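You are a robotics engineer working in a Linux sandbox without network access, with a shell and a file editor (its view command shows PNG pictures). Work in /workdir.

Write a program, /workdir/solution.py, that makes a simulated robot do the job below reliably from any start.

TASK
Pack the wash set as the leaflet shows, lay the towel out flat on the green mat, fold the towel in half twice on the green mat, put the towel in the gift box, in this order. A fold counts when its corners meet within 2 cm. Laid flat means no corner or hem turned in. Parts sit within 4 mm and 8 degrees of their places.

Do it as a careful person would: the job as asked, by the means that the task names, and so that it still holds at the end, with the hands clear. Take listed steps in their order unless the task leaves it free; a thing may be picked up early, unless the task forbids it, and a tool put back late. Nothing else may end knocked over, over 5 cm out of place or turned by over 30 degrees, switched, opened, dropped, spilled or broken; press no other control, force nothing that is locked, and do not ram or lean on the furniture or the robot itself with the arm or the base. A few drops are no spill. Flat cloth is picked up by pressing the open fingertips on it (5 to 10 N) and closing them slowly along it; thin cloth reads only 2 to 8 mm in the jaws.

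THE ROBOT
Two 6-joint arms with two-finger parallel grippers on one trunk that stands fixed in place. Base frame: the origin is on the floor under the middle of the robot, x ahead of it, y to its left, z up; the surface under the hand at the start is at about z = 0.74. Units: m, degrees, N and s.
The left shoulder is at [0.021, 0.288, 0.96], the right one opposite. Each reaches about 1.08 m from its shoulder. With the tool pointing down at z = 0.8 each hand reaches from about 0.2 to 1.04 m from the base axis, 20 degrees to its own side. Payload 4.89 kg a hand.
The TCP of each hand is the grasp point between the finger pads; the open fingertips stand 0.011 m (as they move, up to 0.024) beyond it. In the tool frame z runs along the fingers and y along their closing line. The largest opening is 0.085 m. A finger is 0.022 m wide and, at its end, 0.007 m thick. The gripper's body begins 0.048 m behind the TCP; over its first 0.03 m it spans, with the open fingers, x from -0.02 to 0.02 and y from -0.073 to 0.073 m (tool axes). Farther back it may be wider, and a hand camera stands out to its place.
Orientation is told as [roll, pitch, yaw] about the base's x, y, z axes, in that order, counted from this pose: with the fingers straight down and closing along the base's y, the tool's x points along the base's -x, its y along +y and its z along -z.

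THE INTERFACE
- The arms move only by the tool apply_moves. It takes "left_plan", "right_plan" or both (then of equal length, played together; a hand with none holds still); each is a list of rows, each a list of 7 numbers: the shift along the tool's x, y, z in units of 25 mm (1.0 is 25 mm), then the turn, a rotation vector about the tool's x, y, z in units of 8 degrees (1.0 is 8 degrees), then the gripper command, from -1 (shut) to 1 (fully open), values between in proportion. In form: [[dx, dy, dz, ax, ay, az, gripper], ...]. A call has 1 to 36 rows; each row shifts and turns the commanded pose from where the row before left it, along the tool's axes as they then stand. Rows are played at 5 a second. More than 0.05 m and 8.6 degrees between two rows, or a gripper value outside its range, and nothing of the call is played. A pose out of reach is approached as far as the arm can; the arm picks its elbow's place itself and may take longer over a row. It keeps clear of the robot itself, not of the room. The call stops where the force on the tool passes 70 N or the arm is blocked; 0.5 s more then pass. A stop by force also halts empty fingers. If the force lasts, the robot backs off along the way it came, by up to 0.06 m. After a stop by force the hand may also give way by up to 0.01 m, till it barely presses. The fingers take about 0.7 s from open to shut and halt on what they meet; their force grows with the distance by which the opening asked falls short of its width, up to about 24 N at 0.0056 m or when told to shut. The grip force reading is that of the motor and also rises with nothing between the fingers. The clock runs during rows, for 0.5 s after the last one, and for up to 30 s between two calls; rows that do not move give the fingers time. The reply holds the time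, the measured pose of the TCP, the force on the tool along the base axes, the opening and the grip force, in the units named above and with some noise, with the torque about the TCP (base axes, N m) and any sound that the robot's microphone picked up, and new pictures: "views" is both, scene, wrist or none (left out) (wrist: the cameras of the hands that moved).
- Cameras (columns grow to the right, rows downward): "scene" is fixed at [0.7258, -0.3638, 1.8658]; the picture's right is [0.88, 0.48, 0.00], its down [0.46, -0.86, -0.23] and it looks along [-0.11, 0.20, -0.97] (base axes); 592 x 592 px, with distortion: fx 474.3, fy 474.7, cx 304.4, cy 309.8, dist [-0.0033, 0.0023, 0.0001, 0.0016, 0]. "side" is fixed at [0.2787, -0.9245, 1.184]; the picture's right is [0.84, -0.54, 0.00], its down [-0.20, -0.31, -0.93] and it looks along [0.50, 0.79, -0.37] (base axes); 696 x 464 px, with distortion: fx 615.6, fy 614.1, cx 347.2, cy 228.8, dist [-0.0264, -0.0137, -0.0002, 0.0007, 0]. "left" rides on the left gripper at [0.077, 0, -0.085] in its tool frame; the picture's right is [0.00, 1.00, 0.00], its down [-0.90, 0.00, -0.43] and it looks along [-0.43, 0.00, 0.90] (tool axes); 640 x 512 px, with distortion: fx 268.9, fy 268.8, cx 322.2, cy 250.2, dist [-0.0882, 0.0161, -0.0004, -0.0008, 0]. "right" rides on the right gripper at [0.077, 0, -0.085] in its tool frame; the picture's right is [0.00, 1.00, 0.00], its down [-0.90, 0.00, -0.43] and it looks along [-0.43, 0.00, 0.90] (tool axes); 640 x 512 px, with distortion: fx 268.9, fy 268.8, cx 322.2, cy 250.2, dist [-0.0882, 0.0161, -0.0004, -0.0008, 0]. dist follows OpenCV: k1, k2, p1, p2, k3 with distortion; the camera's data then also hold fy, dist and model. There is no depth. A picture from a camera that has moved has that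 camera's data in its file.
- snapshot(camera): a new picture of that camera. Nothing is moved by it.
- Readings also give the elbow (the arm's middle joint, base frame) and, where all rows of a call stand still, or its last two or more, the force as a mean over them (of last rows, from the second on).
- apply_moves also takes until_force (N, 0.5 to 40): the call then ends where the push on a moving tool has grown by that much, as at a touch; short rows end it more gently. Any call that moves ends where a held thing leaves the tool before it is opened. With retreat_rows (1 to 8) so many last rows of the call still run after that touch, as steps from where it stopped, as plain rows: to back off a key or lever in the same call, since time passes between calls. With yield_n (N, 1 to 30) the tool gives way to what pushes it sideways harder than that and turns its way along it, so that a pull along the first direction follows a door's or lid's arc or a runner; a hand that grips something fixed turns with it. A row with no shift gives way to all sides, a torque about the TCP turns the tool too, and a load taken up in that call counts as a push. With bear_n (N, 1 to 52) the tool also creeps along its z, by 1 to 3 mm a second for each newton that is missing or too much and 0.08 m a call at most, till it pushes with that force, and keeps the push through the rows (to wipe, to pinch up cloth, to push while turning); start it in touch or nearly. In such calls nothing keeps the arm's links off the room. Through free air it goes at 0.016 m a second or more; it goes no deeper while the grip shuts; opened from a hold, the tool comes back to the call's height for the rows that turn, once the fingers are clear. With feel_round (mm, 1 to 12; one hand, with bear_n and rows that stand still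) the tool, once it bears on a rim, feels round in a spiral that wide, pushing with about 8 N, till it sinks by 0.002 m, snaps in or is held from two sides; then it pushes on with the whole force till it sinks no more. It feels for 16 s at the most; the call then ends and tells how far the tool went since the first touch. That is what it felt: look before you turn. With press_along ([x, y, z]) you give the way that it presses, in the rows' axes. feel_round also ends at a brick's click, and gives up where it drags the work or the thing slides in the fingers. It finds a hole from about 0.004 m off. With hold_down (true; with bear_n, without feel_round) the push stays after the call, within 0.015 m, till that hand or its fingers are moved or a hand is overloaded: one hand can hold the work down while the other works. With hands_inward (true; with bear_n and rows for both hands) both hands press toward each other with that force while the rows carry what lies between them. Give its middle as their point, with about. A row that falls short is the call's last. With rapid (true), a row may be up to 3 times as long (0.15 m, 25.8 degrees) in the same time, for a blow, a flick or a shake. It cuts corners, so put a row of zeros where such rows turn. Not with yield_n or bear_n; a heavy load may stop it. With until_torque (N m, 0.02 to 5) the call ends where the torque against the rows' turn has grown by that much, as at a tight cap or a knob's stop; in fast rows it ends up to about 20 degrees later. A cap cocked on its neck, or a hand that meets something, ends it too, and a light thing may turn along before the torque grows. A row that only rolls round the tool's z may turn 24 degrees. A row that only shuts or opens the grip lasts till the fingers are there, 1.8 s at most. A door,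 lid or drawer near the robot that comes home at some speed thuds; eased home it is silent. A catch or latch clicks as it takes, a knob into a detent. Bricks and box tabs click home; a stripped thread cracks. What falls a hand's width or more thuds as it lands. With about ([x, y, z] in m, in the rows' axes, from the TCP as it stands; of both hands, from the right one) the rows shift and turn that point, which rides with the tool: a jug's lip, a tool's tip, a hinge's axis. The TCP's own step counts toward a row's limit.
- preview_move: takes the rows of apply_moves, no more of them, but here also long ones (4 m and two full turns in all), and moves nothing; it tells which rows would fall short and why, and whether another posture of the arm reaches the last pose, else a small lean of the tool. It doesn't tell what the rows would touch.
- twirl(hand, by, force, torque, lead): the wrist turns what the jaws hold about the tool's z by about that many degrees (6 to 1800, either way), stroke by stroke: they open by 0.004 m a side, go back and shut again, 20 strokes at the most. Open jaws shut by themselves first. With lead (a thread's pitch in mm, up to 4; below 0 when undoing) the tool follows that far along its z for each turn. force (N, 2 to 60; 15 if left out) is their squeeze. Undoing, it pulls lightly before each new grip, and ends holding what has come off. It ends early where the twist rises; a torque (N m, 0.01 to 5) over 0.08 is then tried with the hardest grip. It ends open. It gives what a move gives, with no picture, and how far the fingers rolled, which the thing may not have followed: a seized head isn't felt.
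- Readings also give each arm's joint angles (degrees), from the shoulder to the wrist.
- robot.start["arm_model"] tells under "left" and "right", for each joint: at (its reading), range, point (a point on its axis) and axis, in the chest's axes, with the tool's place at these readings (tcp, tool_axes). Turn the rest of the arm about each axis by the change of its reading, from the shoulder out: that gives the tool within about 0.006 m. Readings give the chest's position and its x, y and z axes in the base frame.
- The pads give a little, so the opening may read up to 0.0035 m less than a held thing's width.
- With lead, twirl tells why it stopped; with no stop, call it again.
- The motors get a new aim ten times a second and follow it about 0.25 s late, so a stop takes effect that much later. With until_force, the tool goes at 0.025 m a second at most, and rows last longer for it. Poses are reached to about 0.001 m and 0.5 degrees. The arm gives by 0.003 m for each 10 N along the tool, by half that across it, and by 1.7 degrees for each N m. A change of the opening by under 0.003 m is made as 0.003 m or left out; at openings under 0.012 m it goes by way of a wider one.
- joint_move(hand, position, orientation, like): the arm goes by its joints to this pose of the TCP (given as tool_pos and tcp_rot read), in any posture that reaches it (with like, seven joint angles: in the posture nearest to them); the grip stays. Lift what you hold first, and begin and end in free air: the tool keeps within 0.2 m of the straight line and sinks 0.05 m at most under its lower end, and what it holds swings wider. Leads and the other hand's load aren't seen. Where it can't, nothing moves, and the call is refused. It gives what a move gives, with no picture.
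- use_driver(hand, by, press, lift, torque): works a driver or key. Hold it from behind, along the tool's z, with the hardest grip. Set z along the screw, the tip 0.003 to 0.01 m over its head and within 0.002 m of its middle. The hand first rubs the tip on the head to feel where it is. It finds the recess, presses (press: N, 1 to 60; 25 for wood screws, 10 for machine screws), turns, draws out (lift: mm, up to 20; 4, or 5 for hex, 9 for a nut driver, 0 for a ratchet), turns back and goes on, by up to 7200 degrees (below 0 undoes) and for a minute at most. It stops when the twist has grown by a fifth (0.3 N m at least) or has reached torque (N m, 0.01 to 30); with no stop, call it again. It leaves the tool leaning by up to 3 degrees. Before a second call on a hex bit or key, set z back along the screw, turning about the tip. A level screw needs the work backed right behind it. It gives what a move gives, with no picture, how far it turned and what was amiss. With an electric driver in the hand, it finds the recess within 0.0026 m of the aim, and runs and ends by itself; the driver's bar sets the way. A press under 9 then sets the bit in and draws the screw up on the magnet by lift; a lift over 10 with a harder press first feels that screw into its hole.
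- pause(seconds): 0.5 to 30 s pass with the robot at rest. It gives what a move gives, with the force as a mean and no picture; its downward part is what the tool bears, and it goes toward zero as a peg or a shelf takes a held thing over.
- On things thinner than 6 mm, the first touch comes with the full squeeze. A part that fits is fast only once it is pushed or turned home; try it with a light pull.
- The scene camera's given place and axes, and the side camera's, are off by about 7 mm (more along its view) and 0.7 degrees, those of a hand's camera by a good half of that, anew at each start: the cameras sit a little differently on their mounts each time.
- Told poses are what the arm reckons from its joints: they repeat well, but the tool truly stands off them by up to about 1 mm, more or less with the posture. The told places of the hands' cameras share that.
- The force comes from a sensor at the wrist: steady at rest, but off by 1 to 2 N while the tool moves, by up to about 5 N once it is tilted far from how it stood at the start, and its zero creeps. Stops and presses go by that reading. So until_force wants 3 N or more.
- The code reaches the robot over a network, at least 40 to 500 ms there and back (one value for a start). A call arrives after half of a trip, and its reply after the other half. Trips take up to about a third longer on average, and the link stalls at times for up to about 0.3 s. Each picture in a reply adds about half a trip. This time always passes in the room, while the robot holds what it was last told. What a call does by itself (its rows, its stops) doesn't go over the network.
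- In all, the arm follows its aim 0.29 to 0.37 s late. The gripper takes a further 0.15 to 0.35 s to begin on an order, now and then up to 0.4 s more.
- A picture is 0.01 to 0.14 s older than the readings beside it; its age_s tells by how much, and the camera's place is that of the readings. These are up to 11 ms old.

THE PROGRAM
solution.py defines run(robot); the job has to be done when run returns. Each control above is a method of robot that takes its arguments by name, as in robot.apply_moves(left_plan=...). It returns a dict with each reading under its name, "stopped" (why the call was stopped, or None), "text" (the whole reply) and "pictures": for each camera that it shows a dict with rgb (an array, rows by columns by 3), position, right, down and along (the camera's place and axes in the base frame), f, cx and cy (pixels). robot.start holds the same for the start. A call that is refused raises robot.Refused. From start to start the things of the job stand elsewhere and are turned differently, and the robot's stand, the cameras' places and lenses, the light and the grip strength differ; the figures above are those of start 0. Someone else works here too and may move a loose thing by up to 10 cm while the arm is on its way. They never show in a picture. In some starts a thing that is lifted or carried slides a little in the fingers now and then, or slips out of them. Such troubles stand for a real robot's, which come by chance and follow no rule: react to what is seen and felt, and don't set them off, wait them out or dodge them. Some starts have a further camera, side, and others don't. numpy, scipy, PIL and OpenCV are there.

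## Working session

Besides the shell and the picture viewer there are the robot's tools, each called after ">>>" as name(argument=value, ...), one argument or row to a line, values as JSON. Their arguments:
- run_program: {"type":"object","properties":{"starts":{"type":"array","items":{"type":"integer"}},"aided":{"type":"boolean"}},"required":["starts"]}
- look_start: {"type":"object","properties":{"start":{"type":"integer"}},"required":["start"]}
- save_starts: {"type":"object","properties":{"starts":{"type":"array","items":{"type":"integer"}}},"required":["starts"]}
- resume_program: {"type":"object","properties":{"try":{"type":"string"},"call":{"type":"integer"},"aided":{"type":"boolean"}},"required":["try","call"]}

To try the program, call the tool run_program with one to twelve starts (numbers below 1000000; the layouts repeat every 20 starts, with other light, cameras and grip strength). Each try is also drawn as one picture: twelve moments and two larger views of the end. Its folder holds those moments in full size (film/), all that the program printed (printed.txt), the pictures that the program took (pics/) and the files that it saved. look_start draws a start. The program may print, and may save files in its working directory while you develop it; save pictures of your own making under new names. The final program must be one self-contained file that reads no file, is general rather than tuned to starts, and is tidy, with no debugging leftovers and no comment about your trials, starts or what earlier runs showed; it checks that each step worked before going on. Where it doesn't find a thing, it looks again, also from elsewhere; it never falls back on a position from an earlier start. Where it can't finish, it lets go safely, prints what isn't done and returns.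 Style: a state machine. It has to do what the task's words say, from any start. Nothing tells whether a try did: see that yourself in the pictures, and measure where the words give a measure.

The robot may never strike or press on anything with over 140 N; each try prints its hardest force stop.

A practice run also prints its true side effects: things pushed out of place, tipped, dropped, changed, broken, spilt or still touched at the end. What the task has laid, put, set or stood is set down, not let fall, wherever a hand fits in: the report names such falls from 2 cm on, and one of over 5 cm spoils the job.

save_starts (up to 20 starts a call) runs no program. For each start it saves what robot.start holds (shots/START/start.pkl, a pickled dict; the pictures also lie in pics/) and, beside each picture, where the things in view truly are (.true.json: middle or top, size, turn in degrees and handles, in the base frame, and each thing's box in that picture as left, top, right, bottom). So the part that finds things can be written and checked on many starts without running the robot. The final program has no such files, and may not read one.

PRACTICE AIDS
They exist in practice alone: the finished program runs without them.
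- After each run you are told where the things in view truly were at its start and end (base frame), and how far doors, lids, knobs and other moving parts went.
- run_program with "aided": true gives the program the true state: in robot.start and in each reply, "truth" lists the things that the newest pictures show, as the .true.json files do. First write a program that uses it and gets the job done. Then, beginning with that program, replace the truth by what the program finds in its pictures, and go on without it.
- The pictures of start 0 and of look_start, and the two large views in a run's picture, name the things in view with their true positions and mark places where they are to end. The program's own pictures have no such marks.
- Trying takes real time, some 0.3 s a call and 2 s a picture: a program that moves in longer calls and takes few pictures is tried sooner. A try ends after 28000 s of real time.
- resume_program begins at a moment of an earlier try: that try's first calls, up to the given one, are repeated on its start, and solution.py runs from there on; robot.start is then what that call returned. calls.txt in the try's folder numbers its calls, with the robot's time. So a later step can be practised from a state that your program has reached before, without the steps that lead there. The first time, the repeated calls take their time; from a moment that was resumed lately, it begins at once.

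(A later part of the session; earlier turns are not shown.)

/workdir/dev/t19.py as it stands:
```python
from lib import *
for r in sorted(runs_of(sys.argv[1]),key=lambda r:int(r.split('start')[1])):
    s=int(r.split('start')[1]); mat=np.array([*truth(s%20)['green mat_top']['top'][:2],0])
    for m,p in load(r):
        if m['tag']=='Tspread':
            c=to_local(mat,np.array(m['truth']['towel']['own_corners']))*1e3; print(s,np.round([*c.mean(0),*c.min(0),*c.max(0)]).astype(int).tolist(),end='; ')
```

>>> run_program(
  starts=[20,22,3,4,7,8,9,10,14,15,17,18],
  aided=true,
)

```text
start 20: the program ran to its end; ended at 203 s after 76 calls; force stops 0; side effects: none; picture: runs/014_start20/film.png
truly, at the start (base frame, m): tooth mug middle [0.62, -0.503, 0.785], turned -72.0 degrees; shampoo bottle middle [0.649, -0.417, 0.786], turned 130.0 degrees; shower gel bottle middle [0.771, -0.551, 0.786], turned -139.0 degrees; toothpaste tube middle [0.59, -0.313, 0.793], turned 129.0 degrees; travel toothbrush middle [0.639, -0.353, 0.797], turned -66.0 degrees; guest soap middle [0.636, -0.257, 0.773], turned 0.0 degrees; floss pack middle [0.585, -0.167, 0.769], turned 69.0 degrees; towel middle [0.763, 0.457, 0.759], its own corners [[0.733, 0.541, 0.745], [0.813, 0.446, 0.742], [0.751, 0.326, 0.743], [0.667, 0.498, 0.744]], 35% lying open; green mat top [0.77, 0.105, 0.742], turned -90.0 degrees; gift box top [0.825, -0.218, 0.744], turned -90.0 degrees; gift box middle [0.825, -0.28, 0.76], turned -90.0 degrees
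truly, at the end (base frame, m): tooth mug middle [0.62, -0.503, 0.785], turned -72.0 degrees; shampoo bottle middle [0.649, -0.417, 0.786], turned 130.0 degrees; shower gel bottle middle [0.771, -0.551, 0.786], turned -139.0 degrees; toothpaste tube middle [0.59, -0.313, 0.793], turned 129.0 degrees; travel toothbrush middle [0.639, -0.353, 0.797], turned -66.0 degrees; guest soap middle [0.636, -0.257, 0.773], turned 0.0 degrees; floss pack middle [0.585, -0.167, 0.769], turned 69.0 degrees; towel middle [0.823, -0.215, 0.77], its own corners [[0.882, -0.22, 0.747], [0.894, -0.236, 0.748], [0.893, -0.23, 0.752], [0.873, -0.271, 0.747]], 16% lying open; green mat top [0.77, 0.105, 0.742], turned -90.0 degrees; gift box top [0.825, -0.218, 0.744], turned -90.0 degrees; gift box middle [0.825, -0.28, 0.76], turned -90.0 degrees; leaflet middle [1.06, -0.316, 0.873], turned -90.0 degrees
drag spread fold_first draw_near fold_second _trials

start 22: the program ran to its end; ended at 265 s after 97 calls; force stops 0; side effects: none; picture: runs/014_start22/film.png
truly, at the start (base frame, m): tooth mug middle [0.671, -0.368, 0.785], turned 72.0 degrees; shampoo bottle middle [0.669, -0.066, 0.786], turned -80.0 degrees; shower gel bottle middle [0.66, -0.228, 0.786], turned -23.0 degrees; toothpaste tube middle [0.719, -0.14, 0.793], turned 104.0 degrees; travel toothbrush middle [0.694, -0.276, 0.797], turned -84.0 degrees; guest soap middle [0.649, -0.148, 0.773], turned -60.0 degrees; floss pack middle [0.722, -0.214, 0.769], turned -32.0 degrees; towel middle [0.803, 0.422, 0.759], its own corners [[0.814, 0.511, 0.744], [0.844, 0.391, 0.742], [0.729, 0.309, 0.745], [0.732, 0.508, 0.743]], 37% lying open; green mat top [0.82, 0.155, 0.742], turned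 -90.0 degrees; gift box top [0.875, -0.168, 0.744], turned -90.0 degrees; gift box middle [0.875, -0.23, 0.76], turned -90.0 degrees
truly, at the end (base frame, m): tooth mug middle [0.671, -0.368, 0.785], turned 72.0 degrees; shampoo bottle middle [0.669, -0.066, 0.786], turned -80.0 degrees; shower gel bottle middle [0.66, -0.228, 0.786], turned -23.0 degrees; toothpaste tube middle [0.719, -0.14, 0.793], turned 104.0 degrees; travel toothbrush middle [0.694, -0.276, 0.797], turned -84.0 degrees; guest soap middle [0.649, -0.148, 0.773], turned -60.0 degrees; floss pack middle [0.722, -0.214, 0.769], turned -32.0 degrees; towel middle [0.874, -0.166, 0.762], its own corners [[0.947, -0.241, 0.747], [0.933, -0.161, 0.756], [0.926, -0.162, 0.764], [0.932, -0.23, 0.753]], 23% lying open; green mat top [0.82, 0.155, 0.742], turned -90.0 degrees; gift box top [0.875, -0.168, 0.744], turned -90.0 degrees; gift box middle [0.875, -0.23, 0.76], turned -90.0 degrees; leaflet middle [1.137, -0.071, 0.873], turned -101.0 degrees
drag drag spread fold_first draw_near fold_second _trials

start 3: the program ran to its end; ended at 247 s after 97 calls; force stops 0; side effects: none; picture: runs/014_start3/film.png
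truly, at the start (base frame, m): tooth mug middle [0.508, -0.223, 0.785], turned 44.0 degrees; shampoo bottle middle [0.55, -0.039, 0.786], turned -28.0 degrees; shower gel bottle middle [0.571, -0.312, 0.786], turned -108.0 degrees; toothpaste tube middle [0.513, -0.37, 0.793], turned -112.0 degrees; travel toothbrush middle [0.506, -0.127, 0.797], turned -116.0 degrees; guest soap middle [0.721, -0.423, 0.773], turned 87.0 degrees; floss pack middle [0.547, -0.119, 0.769], turned -96.0 degrees; towel middle [0.605, 0.449, 0.758], its own corners [[0.61, 0.538, 0.744], [0.655, 0.422, 0.743], [0.535, 0.32, 0.745], [0.532, 0.512, 0.743]], 37% lying open; green mat top [0.67, 0.205, 0.742], turned -90.0 degrees; gift box top [0.725, -0.118, 0.744], turned -90.0 degrees; gift box middle [0.725, -0.18, 0.76], turned -90.0 degrees
truly, at the end (base frame, m): tooth mug middle [0.508, -0.223, 0.785], turned 44.0 degrees; shampoo bottle middle [0.55, -0.039, 0.786], turned -28.0 degrees; shower gel bottle middle [0.571, -0.312, 0.786], turned -108.0 degrees; toothpaste tube middle [0.513, -0.37, 0.793], turned -112.0 degrees; travel toothbrush middle [0.506, -0.127, 0.797], turned -116.0 degrees; guest soap middle [0.721, -0.423, 0.773], turned 87.0 degrees; floss pack middle [0.547, -0.119, 0.769], turned -96.0 degrees; towel middle [0.725, -0.119, 0.77], its own corners [[0.771, -0.117, 0.747], [0.774, -0.131, 0.749], [0.792, -0.124, 0.747], [0.777, -0.181, 0.747]], 17% lying open; green mat top [0.67, 0.205, 0.742], turned -90.0 degrees; gift box top [0.725, -0.118, 0.744], turned -90.0 degrees; gift box middle [0.725, -0.18, 0.76], turned -90.0 degrees; leaflet middle [1.039, -0.109, 0.873], turned -82.0 degrees
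drag drag spread fold_first draw_near fold_second _trials

start 4: the program ran to its end; ended at 256 s after 95 calls; force stops 0; side effects: none; picture: runs/014_start4/film.png
truly, at the start (base frame, m): tooth mug middle [0.687, -0.471, 0.785], turned -111.0 degrees; shampoo bottle middle [0.653, -0.11, 0.786], turned 24.0 degrees; shower gel bottle middle [0.645, -0.347, 0.786], turned -9.0 degrees; toothpaste tube middle [0.725, -0.211, 0.793], turned -164.0 degrees; travel toothbrush middle [0.676, -0.3, 0.797], turned -93.0 degrees; guest soap middle [0.629, -0.163, 0.773], turned -10.0 degrees; floss pack middle [0.714, -0.15, 0.769], turned 143.0 degrees; towel middle [0.801, 0.359, 0.759], its own corners [[0.825, 0.445, 0.744], [0.838, 0.321, 0.742], [0.7, 0.261, 0.745], [0.755, 0.454, 0.743]], 37% lying open; green mat top [0.82, 0.105, 0.742], turned -90.0 degrees; gift box top [0.875, -0.218, 0.744], turned -90.0 degrees
truly, at the end (base frame, m): tooth mug middle [0.687, -0.471, 0.785], turned -111.0 degrees; shampoo bottle middle [0.653, -0.11, 0.786], turned 24.0 degrees; shower gel bottle middle [0.645, -0.347, 0.786], turned -9.0 degrees; toothpaste tube middle [0.725, -0.211, 0.793], turned -164.0 degrees; travel toothbrush middle [0.676, -0.3, 0.797], turned -93.0 degrees; guest soap middle [0.629, -0.163, 0.773], turned -10.0 degrees; floss pack middle [0.714, -0.15, 0.769], turned 143.0 degrees; towel middle [0.876, -0.221, 0.771], its own corners [[0.93, -0.269, 0.747], [0.922, -0.232, 0.752], [0.923, -0.239, 0.752], [0.937, -0.227, 0.748]], 16% lying open; green mat top [0.82, 0.105, 0.742], turned -90.0 degrees; gift box top [0.875, -0.218, 0.744], turned -90.0 degrees; gift box middle [0.875, -0.28, 0.76], turned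 -90.0 degrees; leaflet middle [1.141, -0.187, 0.873], turned -102.0 degrees
drag spread spread fold_first draw_near fold_second _trials

start 7: the program ran to its end; ended at 226 s after 84 calls; force stops 0; side effects: none; picture: runs/014_start7/film.png
truly, at the start (base frame, m): tooth mug middle [0.616, -0.329, 0.785], turned 85.0 degrees; shampoo bottle middle [0.601, -0.022, 0.786], turned 101.0 degrees; shower gel bottle middle [0.685, -0.39, 0.786], turned 63.0 degrees; toothpaste tube middle [0.624, -0.189, 0.793], turned -125.0 degrees; travel toothbrush middle [0.586, -0.135, 0.797], turned -113.0 degrees; guest soap middle [0.644, -0.086, 0.773], turned 86.0 degrees; floss pack middle [0.654, -0.023, 0.769], turned -61.0 degrees; towel middle [0.784, 0.524, 0.758], its own corners [[0.738, 0.604, 0.745], [0.835, 0.525, 0.742], [0.785, 0.388, 0.745], [0.68, 0.556, 0.743]], 36% lying open; green mat top [0.77, 0.205, 0.742], turned -90.0 degrees; gift box top [0.825, -0.118, 0.744], turned -90.0 degrees; gift box middle [0.825, -0.18, 0.76], turned -90.0 degrees
truly, at the end (base frame, m): tooth mug middle [0.616, -0.329, 0.785], turned 85.0 degrees; shampoo bottle middle [0.601, -0.022, 0.786], turned 101.0 degrees; shower gel bottle middle [0.685, -0.39, 0.786], turned 63.0 degrees; toothpaste tube middle [0.624, -0.189, 0.793], turned -125.0 degrees; travel toothbrush middle [0.586, -0.135, 0.797], turned -113.0 degrees; guest soap middle [0.644, -0.086, 0.773], turned 86.0 degrees; floss pack middle [0.654, -0.023, 0.769], turned -61.0 degrees; towel middle [0.825, -0.118, 0.771], its own corners [[0.884, -0.167, 0.747], [0.896, -0.144, 0.756], [0.877, -0.138, 0.76], [0.88, -0.167, 0.762]], 15% lying open; green mat top [0.77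, 0.205, 0.742], turned -90.0 degrees; gift box top [0.825, -0.118, 0.744], turned -90.0 degrees; gift box middle [0.825, -0.18, 0.76], turned -90.0 degrees; leaflet middle [1.162, -0.069, 0.873], turned -93.0 degrees
drag spread fold_first draw_near fold_second _trials

start 8: the program ran to its end; ended at 274 s after 103 calls; force stops 0; side effects: none; picture: runs/014_start8/film.png
truly, at the start (base frame, m): tooth mug middle [0.761, -0.538, 0.785], turned 99.0 degrees; shampoo bottle middle [0.741, -0.417, 0.786], turned 61.0 degrees; shower gel bottle middle [0.675, -0.169, 0.786], turned 28.0 degrees; toothpaste tube middle [0.758, -0.309, 0.793], turned -45.0 degrees; travel toothbrush middle [0.738, -0.358, 0.797], turned -80.0 degrees; guest soap middle [0.754, -0.189, 0.773], turned -118.0 degrees; floss pack middle [0.688, -0.269, 0.769], turned -97.0 degrees; towel middle [0.915, 0.367, 0.757], its own corners [[0.931, 0.455, 0.743], [0.957, 0.333, 0.743], [0.829, 0.259, 0.743], [0.856, 0.445, 0.744]], 37% lying open; green mat top [0.87, 0.055, 0.742], turned -90.0 degrees; gift box top [0.925, -0.268, 0.744], turned -90.0 degrees; gift box middle [0.925, -0.33, 0.76], turned -90.0 degrees
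truly, at the end (base frame, m): tooth mug middle [0.761, -0.538, 0.785], turned 99.0 degrees; shampoo bottle middle [0.741, -0.417, 0.786], turned 61.0 degrees; shower gel bottle middle [0.675, -0.169, 0.786], turned 28.0 degrees; toothpaste tube middle [0.758, -0.309, 0.793], turned -45.0 degrees; travel toothbrush middle [0.738, -0.358, 0.797], turned -80.0 degrees; guest soap middle [0.754, -0.189, 0.773], turned -118.0 degrees; floss pack middle [0.688, -0.269, 0.769], turned -97.0 degrees; towel middle [0.925, -0.271, 0.77], its own corners [[0.979, -0.321, 0.757], [0.975, -0.269, 0.755], [0.991, -0.281, 0.755], [1.001, -0.291, 0.749]], 17% lying open; green mat top [0.87, 0.055, 0.742], turned -90.0 degrees; gift box top [0.925, -0.268, 0.744], turned -90.0 degrees; gift box middle [0.925, -0.33, 0.76], turned -90.0 degrees; leaflet middle [1.225, -0.173, 0.873], turned -85.0 degrees
drag drag spread spread fold_first draw_near fold_second _trials

start 9: the program ran to its end; ended at 211 s after 76 calls; force stops 0; side effects: none; picture: runs/014_start9/film.png
truly, at the start (base frame, m): tooth mug middle [0.651, -0.5, 0.785], turned -124.0 degrees; shampoo bottle middle [0.614, -0.181, 0.786], turned -1.0 degrees; shower gel bottle middle [0.65, -0.424, 0.786], turned 74.0 degrees; toothpaste tube middle [0.636, -0.259, 0.793], turned 7.0 degrees; travel toothbrush middle [0.664, -0.344, 0.797], turned -105.0 degrees; guest soap middle [0.612, -0.316, 0.773], turned -79.0 degrees; floss pack middle [0.563, -0.175, 0.769], turned 88.0 degrees; towel middle [0.742, 0.357, 0.757], its own corners [[0.73, 0.445, 0.744], [0.798, 0.341, 0.743], [0.687, 0.219, 0.745], [0.655, 0.413, 0.743]], 37% lying open; green mat top [0.77, 0.055, 0.742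], turned -90.0 degrees; gift box top [0.825, -0.268, 0.744], turned -90.0 degrees; gift box middle [0.825, -0.33, 0.76], turned -90.0 degrees; leaflet middle [1.079, -0.238, 0.873], turned -97.0 degrees
truly, at the end (base frame, m): tooth mug middle [0.651, -0.5, 0.785], turned -124.0 degrees; shampoo bottle middle [0.614, -0.181, 0.786], turned -1.0 degrees; shower gel bottle middle [0.65, -0.424, 0.786], turned 74.0 degrees; toothpaste tube middle [0.636, -0.259, 0.793], turned 7.0 degrees; travel toothbrush middle [0.664, -0.344, 0.797], turned -105.0 degrees; guest soap middle [0.612, -0.316, 0.773], turned -79.0 degrees; floss pack middle [0.563, -0.175, 0.769], turned 88.0 degrees; towel middle [0.83, -0.259, 0.768], its own corners [[0.899, -0.308, 0.749], [0.897, -0.294, 0.75], [0.894, -0.278, 0.747], [0.898, -0.3, 0.765]], 15% lying open; green mat top [0.77, 0.055, 0.742], turned -90.0 degrees; gift box top [0.825, -0.268, 0.744], turned -90.0 degrees; gift box middle [0.825, -0.33, 0.76], turned -90.0 degrees; leaflet middle [1.079, -0.238, 0.873], turned -97.0 degrees
drag spread fold_first draw_near fold_second _trials

start 10: the program ran to its end; ended at 234 s after 85 calls; force stops 0; side effects: none; picture: runs/014_start10/film.png
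truly, at the start (base frame, m): tooth mug middle [0.539, -0.594, 0.785], turned -151.0 degrees; shampoo bottle middle [0.567, -0.229, 0.786], turned -111.0 degrees; shower gel bottle middle [0.515, -0.516, 0.786], turned 114.0 degrees; toothpaste tube middle [0.565, -0.458, 0.793], turned 6.0 degrees; travel toothbrush middle [0.572, -0.418, 0.797], turned -90.0 degrees; guest soap middle [0.495, -0.367, 0.773], turned 89.0 degrees; floss pack middle [0.551, -0.332, 0.769], turned -15.0 degrees; towel middle [0.699, 0.331, 0.757], its own corners [[0.663, 0.415, 0.744], [0.757, 0.329, 0.742], [0.693, 0.193, 0.745], [0.589, 0.366, 0.744]], 37% lying open; green mat top [0.67, 0.005, 0.742], turned -90.0 degrees; gift box top [0.725, -0.318, 0.744], turned -90.0 degrees; gift box middle [0.725, -0.38, 0.76], turned -90.0 degrees
truly, at the end (base frame, m): tooth mug middle [0.539, -0.594, 0.785], turned -151.0 degrees; shampoo bottle middle [0.567, -0.229, 0.786], turned -111.0 degrees; shower gel bottle middle [0.515, -0.516, 0.786], turned 114.0 degrees; toothpaste tube middle [0.565, -0.458, 0.793], turned 6.0 degrees; travel toothbrush middle [0.572, -0.418, 0.797], turned -90.0 degrees; guest soap middle [0.495, -0.367, 0.773], turned 89.0 degrees; floss pack middle [0.551, -0.332, 0.769], turned -15.0 degrees; towel middle [0.724, -0.321, 0.769], its own corners [[0.79, -0.363, 0.747], [0.79, -0.351, 0.748], [0.79, -0.345, 0.747], [0.772, -0.38, 0.756]], 17% lying open; green mat top [0.67, 0.005, 0.742], turned -90.0 degrees; gift box top [0.724, -0.321, 0.744], turned -89.0 degrees; gift box middle [0.724, -0.383, 0.76], turned -89.0 degrees; leaflet middle [1.01, -0.209, 0.873], turned -109.0 degrees
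drag spread fold_first draw_near fold_second _trials

start 14: the program ran to its end; ended at 243 s after 93 calls; force stops 0; side effects: none; picture: runs/014_start14/film.png
truly, at the start (base frame, m): tooth mug middle [0.695, -0.58, 0.785], turned 9.0 degrees; shampoo bottle middle [0.676, -0.471, 0.786], turned 70.0 degrees; shower gel bottle middle [0.656, -0.201, 0.786], turned -176.0 degrees; toothpaste tube middle [0.711, -0.295, 0.793], turned 126.0 degrees; travel toothbrush middle [0.735, -0.412, 0.797], turned -74.0 degrees; guest soap middle [0.688, -0.361, 0.773], turned 112.0 degrees; floss pack middle [0.66, -0.262, 0.769], turned -84.0 degrees; towel middle [0.852, 0.294, 0.758], its own corners [[0.854, 0.385, 0.744], [0.904, 0.27, 0.743], [0.781, 0.162, 0.745], [0.776, 0.355, 0.743]], 38% lying open; green mat top [0.82, 0.005, 0.742], turned -90.0 degrees; gift box top [0.875, -0.318, 0.744], turned -90.0 degrees
truly, at the end (base frame, m): tooth mug middle [0.695, -0.58, 0.785], turned 9.0 degrees; shampoo bottle middle [0.676, -0.471, 0.786], turned 70.0 degrees; shower gel bottle middle [0.656, -0.201, 0.786], turned -176.0 degrees; toothpaste tube middle [0.711, -0.295, 0.793], turned 126.0 degrees; travel toothbrush middle [0.735, -0.412, 0.797], turned -74.0 degrees; guest soap middle [0.688, -0.361, 0.773], turned 112.0 degrees; floss pack middle [0.66, -0.262, 0.769], turned -84.0 degrees; towel middle [0.876, -0.329, 0.769], its own corners [[0.952, -0.378, 0.747], [0.95, -0.356, 0.749], [0.935, -0.333, 0.747], [0.944, -0.37, 0.755]], 17% lying open; green mat top [0.82, 0.005, 0.742], turned -90.0 degrees; gift box top [0.875, -0.318, 0.744], turned -90.0 degrees; gift box middle [0.875, -0.38, 0.76], turned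 -90.0 degrees; leaflet middle [1.167, -0.324, 0.873], turned -85.0 degrees
drag drag spread fold_first draw_near fold_second _trials

start 15: the program ran to its end; ended at 254 s after 93 calls; force stops 0; side effects: none; picture: runs/014_start15/film.png
truly, at the start (base frame, m): tooth mug middle [0.767, -0.582, 0.785], turned -18.0 degrees; shampoo bottle middle [0.766, -0.211, 0.786], turned -46.0 degrees; shower gel bottle middle [0.693, -0.42, 0.786], turned 70.0 degrees; toothpaste tube middle [0.703, -0.264, 0.793], turned -3.0 degrees; travel toothbrush middle [0.76, -0.379, 0.797], turned -88.0 degrees; guest soap middle [0.757, -0.309, 0.773], turned -76.0 degrees; floss pack middle [0.704, -0.185, 0.769], turned -93.0 degrees; towel middle [0.806, 0.359, 0.758], its own corners [[0.779, 0.446, 0.745], [0.858, 0.348, 0.742], [0.777, 0.223, 0.745], [0.713, 0.405, 0.743]], 36% lying open; green mat top [0.87, 0.055, 0.742], turned -90.0 degrees; gift box top [0.925, -0.268, 0.744], turned -90.0 degrees
truly, at the end (base frame, m): tooth mug middle [0.767, -0.582, 0.785], turned -18.0 degrees; shampoo bottle middle [0.766, -0.211, 0.786], turned -46.0 degrees; shower gel bottle middle [0.693, -0.42, 0.786], turned 70.0 degrees; toothpaste tube middle [0.703, -0.264, 0.793], turned -3.0 degrees; travel toothbrush middle [0.76, -0.379, 0.797], turned -88.0 degrees; guest soap middle [0.757, -0.309, 0.773], turned -76.0 degrees; floss pack middle [0.704, -0.185, 0.769], turned -93.0 degrees; towel middle [0.924, -0.275, 0.769], its own corners [[1.001, -0.293, 0.748], [1.0, -0.291, 0.755], [0.982, -0.272, 0.747], [0.974, -0.327, 0.749]], 17% lying open; green mat top [0.87, 0.055, 0.742], turned -90.0 degrees; gift box top [0.925, -0.268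, 0.744], turned -90.0 degrees; gift box middle [0.925, -0.33, 0.76], turned -90.0 degrees; leaflet middle [1.235, -0.259, 0.873], turned -79.0 degrees
drag drag spread fold_first draw_near fold_second _trials

start 17: the program ran to its end; ended at 276 s after 95 calls; force stops 0; side effects: none; picture: runs/014_start17/film.png
truly, at the start (base frame, m): tooth mug middle [0.711, -0.363, 0.785], turned -103.0 degrees; shampoo bottle middle [0.606, -0.044, 0.786], turned 89.0 degrees; shower gel bottle middle [0.65, -0.266, 0.786], turned -64.0 degrees; toothpaste tube middle [0.708, -0.048, 0.793], turned -15.0 degrees; travel toothbrush middle [0.729, -0.119, 0.797], turned -94.0 degrees; guest soap middle [0.645, -0.14, 0.773], turned -131.0 degrees; floss pack middle [0.712, -0.174, 0.769], turned -56.0 degrees; towel middle [0.831, 0.468, 0.757], its own corners [[0.787, 0.55, 0.745], [0.888, 0.472, 0.742], [0.821, 0.318, 0.745], [0.72, 0.495, 0.744]], 39% lying open; green mat top [0.82, 0.205, 0.742], turned -90.0 degrees; gift box top [0.875, -0.118, 0.744], turned -90.0 degrees
truly, at the end (base frame, m): tooth mug middle [0.711, -0.363, 0.785], turned -103.0 degrees; shampoo bottle middle [0.606, -0.044, 0.786], turned 89.0 degrees; shower gel bottle middle [0.65, -0.266, 0.786], turned -64.0 degrees; toothpaste tube middle [0.708, -0.048, 0.793], turned -15.0 degrees; travel toothbrush middle [0.729, -0.119, 0.797], turned -94.0 degrees; guest soap middle [0.645, -0.14, 0.773], turned -131.0 degrees; floss pack middle [0.712, -0.174, 0.769], turned -56.0 degrees; towel middle [0.875, -0.113, 0.772], its own corners [[0.931, -0.162, 0.763], [0.915, -0.127, 0.747], [0.937, -0.153, 0.751], [0.936, -0.144, 0.747]], 16% lying open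; green mat top [0.82, 0.205, 0.742], turned -90.0 degrees; gift box top [0.875, -0.118, 0.744], turned -90.0 degrees; gift box middle [0.875, -0.18, 0.76], turned -90.0 degrees; leaflet middle [1.164, -0.037, 0.873], turned -92.0 degrees
drag spread spread fold_first draw_near fold_second _trials

start 18: the program ran to its end; ended at 222 s after 84 calls; force stops 0; side effects: none; picture: runs/014_start18/film.png
truly, at the start (base frame, m): tooth mug middle [0.679, -0.554, 0.785], turned -123.0 degrees; shampoo bottle middle [0.559, -0.169, 0.786], turned -160.0 degrees; shower gel bottle middle [0.602, -0.432, 0.786], turned -50.0 degrees; toothpaste tube middle [0.619, -0.139, 0.793], turned 121.0 degrees; travel toothbrush middle [0.624, -0.329, 0.797], turned -77.0 degrees; guest soap middle [0.574, -0.351, 0.773], turned -49.0 degrees; floss pack middle [0.604, -0.268, 0.769], turned 64.0 degrees; towel middle [0.742, 0.356, 0.758], its own corners [[0.747, 0.446, 0.744], [0.793, 0.331, 0.743], [0.664, 0.226, 0.745], [0.668, 0.423, 0.744]], 38% lying open; green mat top [0.72, 0.105, 0.742], turned -90.0 degrees; gift box top [0.775, -0.218, 0.744], turned -90.0 degrees; gift box middle [0.775, -0.28, 0.76], turned -90.0 degrees
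truly, at the end (base frame, m): tooth mug middle [0.679, -0.554, 0.785], turned -123.0 degrees; shampoo bottle middle [0.559, -0.169, 0.786], turned -160.0 degrees; shower gel bottle middle [0.602, -0.432, 0.786], turned -50.0 degrees; toothpaste tube middle [0.619, -0.139, 0.793], turned 121.0 degrees; travel toothbrush middle [0.624, -0.329, 0.797], turned -77.0 degrees; guest soap middle [0.574, -0.351, 0.773], turned -49.0 degrees; floss pack middle [0.604, -0.268, 0.769], turned 64.0 degrees; towel middle [0.777, -0.222, 0.769], its own corners [[0.85, -0.244, 0.747], [0.845, -0.254, 0.754], [0.847, -0.248, 0.752], [0.826, -0.278, 0.747]], 16% lying open; green mat top [0.72, 0.105, 0.742], turned -90.0 degrees; gift box top [0.775, -0.218, 0.744], turned -90.0 degrees; gift box middle [0.775, -0.28, 0.76], turned -90.0 degrees; leaflet middle [1.064, -0.123, 0.873], turned -87.0 degrees
drag spread fold_first draw_near fold_second _trials
```

```bash
cd /workdir; for r in runs/014_*; do echo -n "${r:14}: $(grep PARAM $r/log.txt | grep -oE "'(arc1|arc2|w2)': [0-9.a-z']+" | tr -d "':" | tr '\n' ' '); "; done; echo; python3 dev/wt.py 014 9
```

```text
10: w2 0.055 arc1 old arc2 high ; 14: w2 0.045 arc1 high arc2 high ; 15: w2 0.045 arc1 high arc2 high ; 17: w2 0.055 arc1 high arc2 round ; 18: w2 0.055 arc1 high arc2 high ; 20: w2 0.055 arc1 high arc2 high ; 22: w2 0.045 arc1 high arc2 round ; 3: w2 0.055 arc1 round arc2 high ; 4: w2 0.045 arc1 old arc2 high ; 7: w2 0.055 arc1 high arc2 high ; 8: w2 0.045 arc1 high arc2 round ; 9: w2 0.045 arc1 old arc2 high ; 
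 3 |first R -5,-5 L 11,-9 |_near R -5,-4 L 12,-9 |second -4,-4 -7,-37 -16,-27 max 38
 4 |first R -1,-3 L -1,-7 |_near R -1,-3 L -2,-8 |second 1,-2 -1,-30 5,-11 max 30
 7 |first R 20,-6 L 21,-15 |_near R 20,-5 L 25,-11 |second 21,-7 17,-35 -10,-25 max 39
 8 |first R 16,-5 L 25,-6 |_near R 15,-6 L 25,-9 |second 15,-5 7,-18 -12,-2 max 27
 9 |first R 2,-2 L 7,-10 |_near R 1,-1 L 6,-9 |second 2,-1 1,-22 -4,-15 max 22
10 |first R 1,-1 L 5,-8 |_near R 1,-1 L 5,-8 |second 1,-1 2,-32 -12,-23 max 32
14 |first R 17,1 L 14,-6 |_near R 17,1 L 14,-5 |second 16,1 11,-33 2,-16 max 35
15 |first R 19,0 L 20,-3 |_near R 18,0 L 19,-2 |second 18,0 15,-26 0,-11 max 30
17 |first R 23,-7 L 14,-6 |_near R 24,-4 L 15,-5 |second 24,-9 15,-34 3,-18 max 37
18 |first R -1,-7 L 20,-12 |_near R -2,-7 L 20,-12 |second -2,-8 -10,-54 -30,-49 max 57
20 |first R 2,-6 L 18,-11 |_near R 3,-5 L 19,-9 |second 3,-5 0,-46 -17,-36 max 46
22 |first R 17,-2 L 17,-5 |_near R 16,-1 L 17,-5 |second 15,-1 11,-9 -4,4 max 20
trial smooth 3:[-1,6 -2,32 1,21] 16; 3:[0,0 0,0 0,0] 16; 4:[0,1 1,18 1,2] 12; 4:[0,0 0,0 0,0] 12; 8:[0,-1 -1,8 -3,-5] 30; 8:[0,0 0,0 0,0] 30; 10:[-1,2 1,26 2,16] 13; 10:[0,0 0,0 0,0] 13; 17:[-7,9 -6,32 -5,17] 19; 17:[0,0 0,0 0,0] 19; 22:[0,0 0,0 0,0] 20; 22:[0,0 0,0 0,0] 20
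trial w0.065 dx0 rel0 7:[-3,-2 -8,-10 -1,3] 30; 8:[2,-25 4,-25 7,-50] 58; 18:[-3,-2 -3,10 -6,-5] 50; 18:[0,1 4,-2 6,11] 42; 22:[0,-3 1,1 0,-1] 82
trial w0.065 dx0 rel3 3:[-3,-10 -2,0 1,-2] 44; 7:[-3,-1 9,-17 10,-20] 58; 15:[1,-11 4,12 0,-37] 48
trial w0.065 dx0 rel7 4:[-4,-5 8,10 3,5] 39; 15:[-1,-4 1,-9 -7,-6] 56
trial w0.065 dx0.02 rel0 8:[0,6 5,5 5,3] 53; 22:[-9,4 1,-1 0,-1] 85
trial w0.065 dx0.02 rel3 10:[-1,-3 1,-4 -1,-4] 33; 14:[-3,-15 -1,-2 0,-13] 41; 14:[1,-8 3,-10 1,-7] 51; 17:[3,10 9,6 7,-5] 47
trial w0.065 dx0.02 rel7 3:[0,-11 3,-8 -1,-33] 42; 8:[2,12 8,11 12,2] 55; 9:[-1,7 3,5 4,4] 33; 10:[-1,0 0,-7 -1,-3] 39; 22:[-5,-20 -3,-45 -1,-47] 55
trial w0.084 dx0 rel0 4:[0,-4 6,-11 -1,-19] 44; 8:[-3,1 3,-3 -5,0] 52; 17:[-5,-13 -5,-7 -1,4] 43; 20:[2,2 1,38 3,3] 36
trial w0.084 dx0 rel3 7:[4,-2 -2,12 5,18] 47; 9:[0,-8 0,-2 0,-3] 24
trial w0.084 dx0 rel7 14:[-1,2 -1,3 1,4] 48; 17:[4,-28 10,-20 10,-39] 41; 17:[3,5 -2,6 2,6] 38
trial w0.084 dx0.02 rel0 3:[-11,-19 -6,-14 -1,-19] 62; 3:[1,31 -7,34 1,3] 64; 10:[2,-4 -2,1 -1,-20] 29; 14:[2,-3 5,-3 5,-5] 39; 18:[2,4 11,34 11,11] 42; 18:[1,-1 1,16 -2,2] 54; 20:[-1,0 -3,-1 0,-3] 52; 22:[6,21 11,-25 11,-23] 81
trial w0.084 dx0.02 rel3 4:[6,8 9,12 6,2] 43; 7:[0,6 -9,21 -1,-5] 33; 9:[1,-14 3,-13 6,-11] 37; 9:[1,0 -2,2 -2,3] 30; 15:[-2,-6 -2,0 -5,-2] 49
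trial w0.084 dx0.02 rel7 4:[-2,-5 -8,6 -6,-16] 25; 10:[0,0 -2,-2 -5,-1] 36; 15:[2,2 1,2 4,1] 47; 20:[-2,-4 -6,22 -5,-2] 51; 20:[-1,1 -3,-3 -1,-3] 50
```

View /workdir/v/a.png

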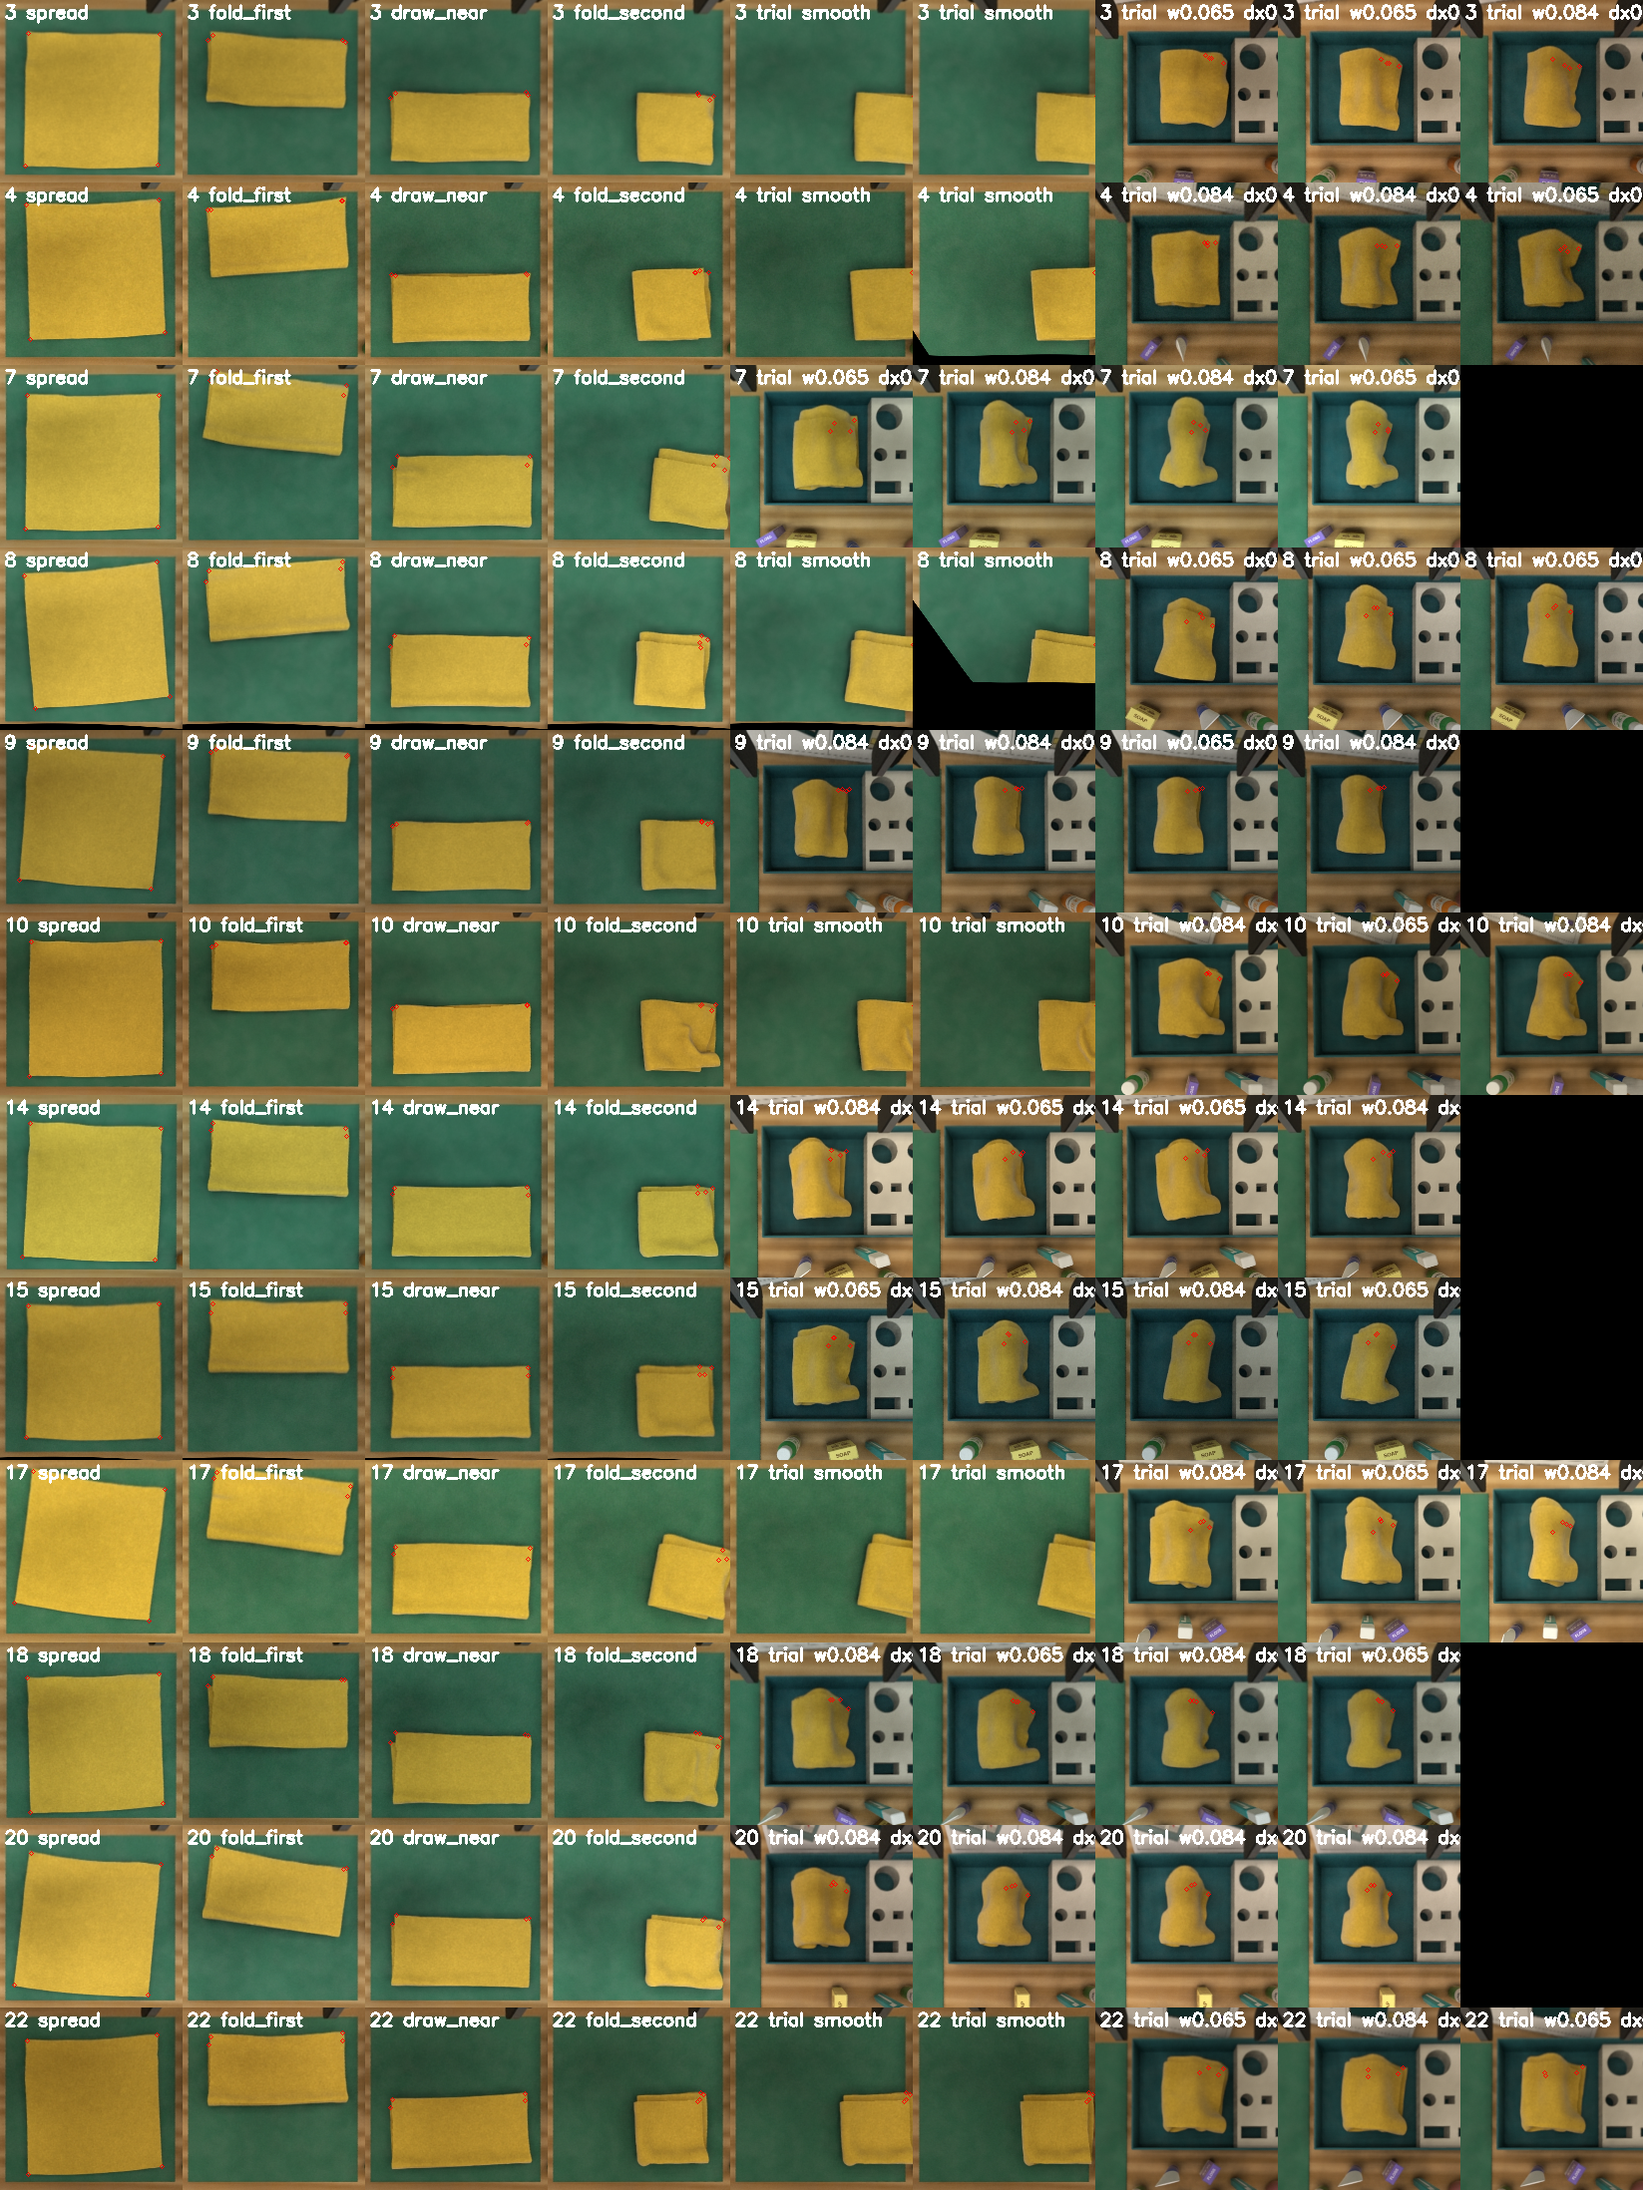

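```bash
cd /workdir
for r in runs/01[1-4]_*; do awk -v r=${r:5} '/^STATE/{st=$2} /stopped in row/{match($0,/\[[a-z_]+\]/); f=substr($0,RSTART,RLENGTH); match($0,/stopped in row [0-9]+ ?(\([a-z ]+\))?: .{0,28}/); print r,st,f,$3,substr($0,index($0,"stopped in row")+11,58)}' $r/log.txt; done | sed 's/_start/\//; s/the held thing left the tool.*/LEFT/'; python3 dev/t19.py 014; echo; grep -h PINCH runs/014_*/log.txt | awk '{print $2}' | sort | uniq -c
```

```text
011/2 Tdrag [drag] l row 3 (left hand): LEFT
012/14 Tdrag [drag] l row 8 (left hand): LEFT
012/3 Tdrag [drag] l row 3 (left hand): LEFT
012/3 Tspread [pinch] r row 7 (right hand): LEFT
013/0 Tfold_second [pinch] l row 6 (left hand): LEFT
013/0 Ttrial [pinch] r row 9 (right hand): LEFT
013/0 Ttrial [pinch] r row 9 (right hand): LEFT
013/1 Tdrag [drag] l row 13 (left hand): LEFT
013/2 Tdrag [drag] l row 3 (left hand): LEFT
014/14 Tdrag [drag] l row 3 (left hand): LEFT
014/14 Ttrial [pinch] r row 19 (right hand): LEFT
014/15 Tdrag [drag] l row 9 (left hand): LEFT
014/15 Ttrial [pinch] r row 8 (right hand): LEFT
014/22 Tdrag [drag] l row 4 (left hand): LEFT
014/3 Tdrag [drag] l row 6 (left hand): LEFT
014/8 Tdrag [drag] l row 4 (left hand): LEFT
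3 [-19, -4, -165, -152, 128, 146]; 4 [17, 8, -147, -158, 183, 174]; 4 [10, -9, -145, -164, 163, 142]; 7 [-12, -3, -161, -150, 135, 145]; 8 [26, 8, -138, -148, 188, 169]; 8 [6, -12, -154, -173, 169, 147]; 9 [7, 1, -149, -158, 164, 158]; 10 [-10, -10, -160, -155, 138, 137]; 14 [-13, -3, -164, -155, 138, 151]; 15 [-6, -5, -152, -152, 142, 143]; 17 [20, 16, -150, -153, 190, 187]; 17 [11, 2, -154, -162, 176, 169]; 18 [-18, -8, -174, -158, 132, 141]; 20 [-18, 5, -174, -154, 138, 169]; 22 [-12, -6, -167, -156, 140, 141]; 
      5 False
     99 True
```

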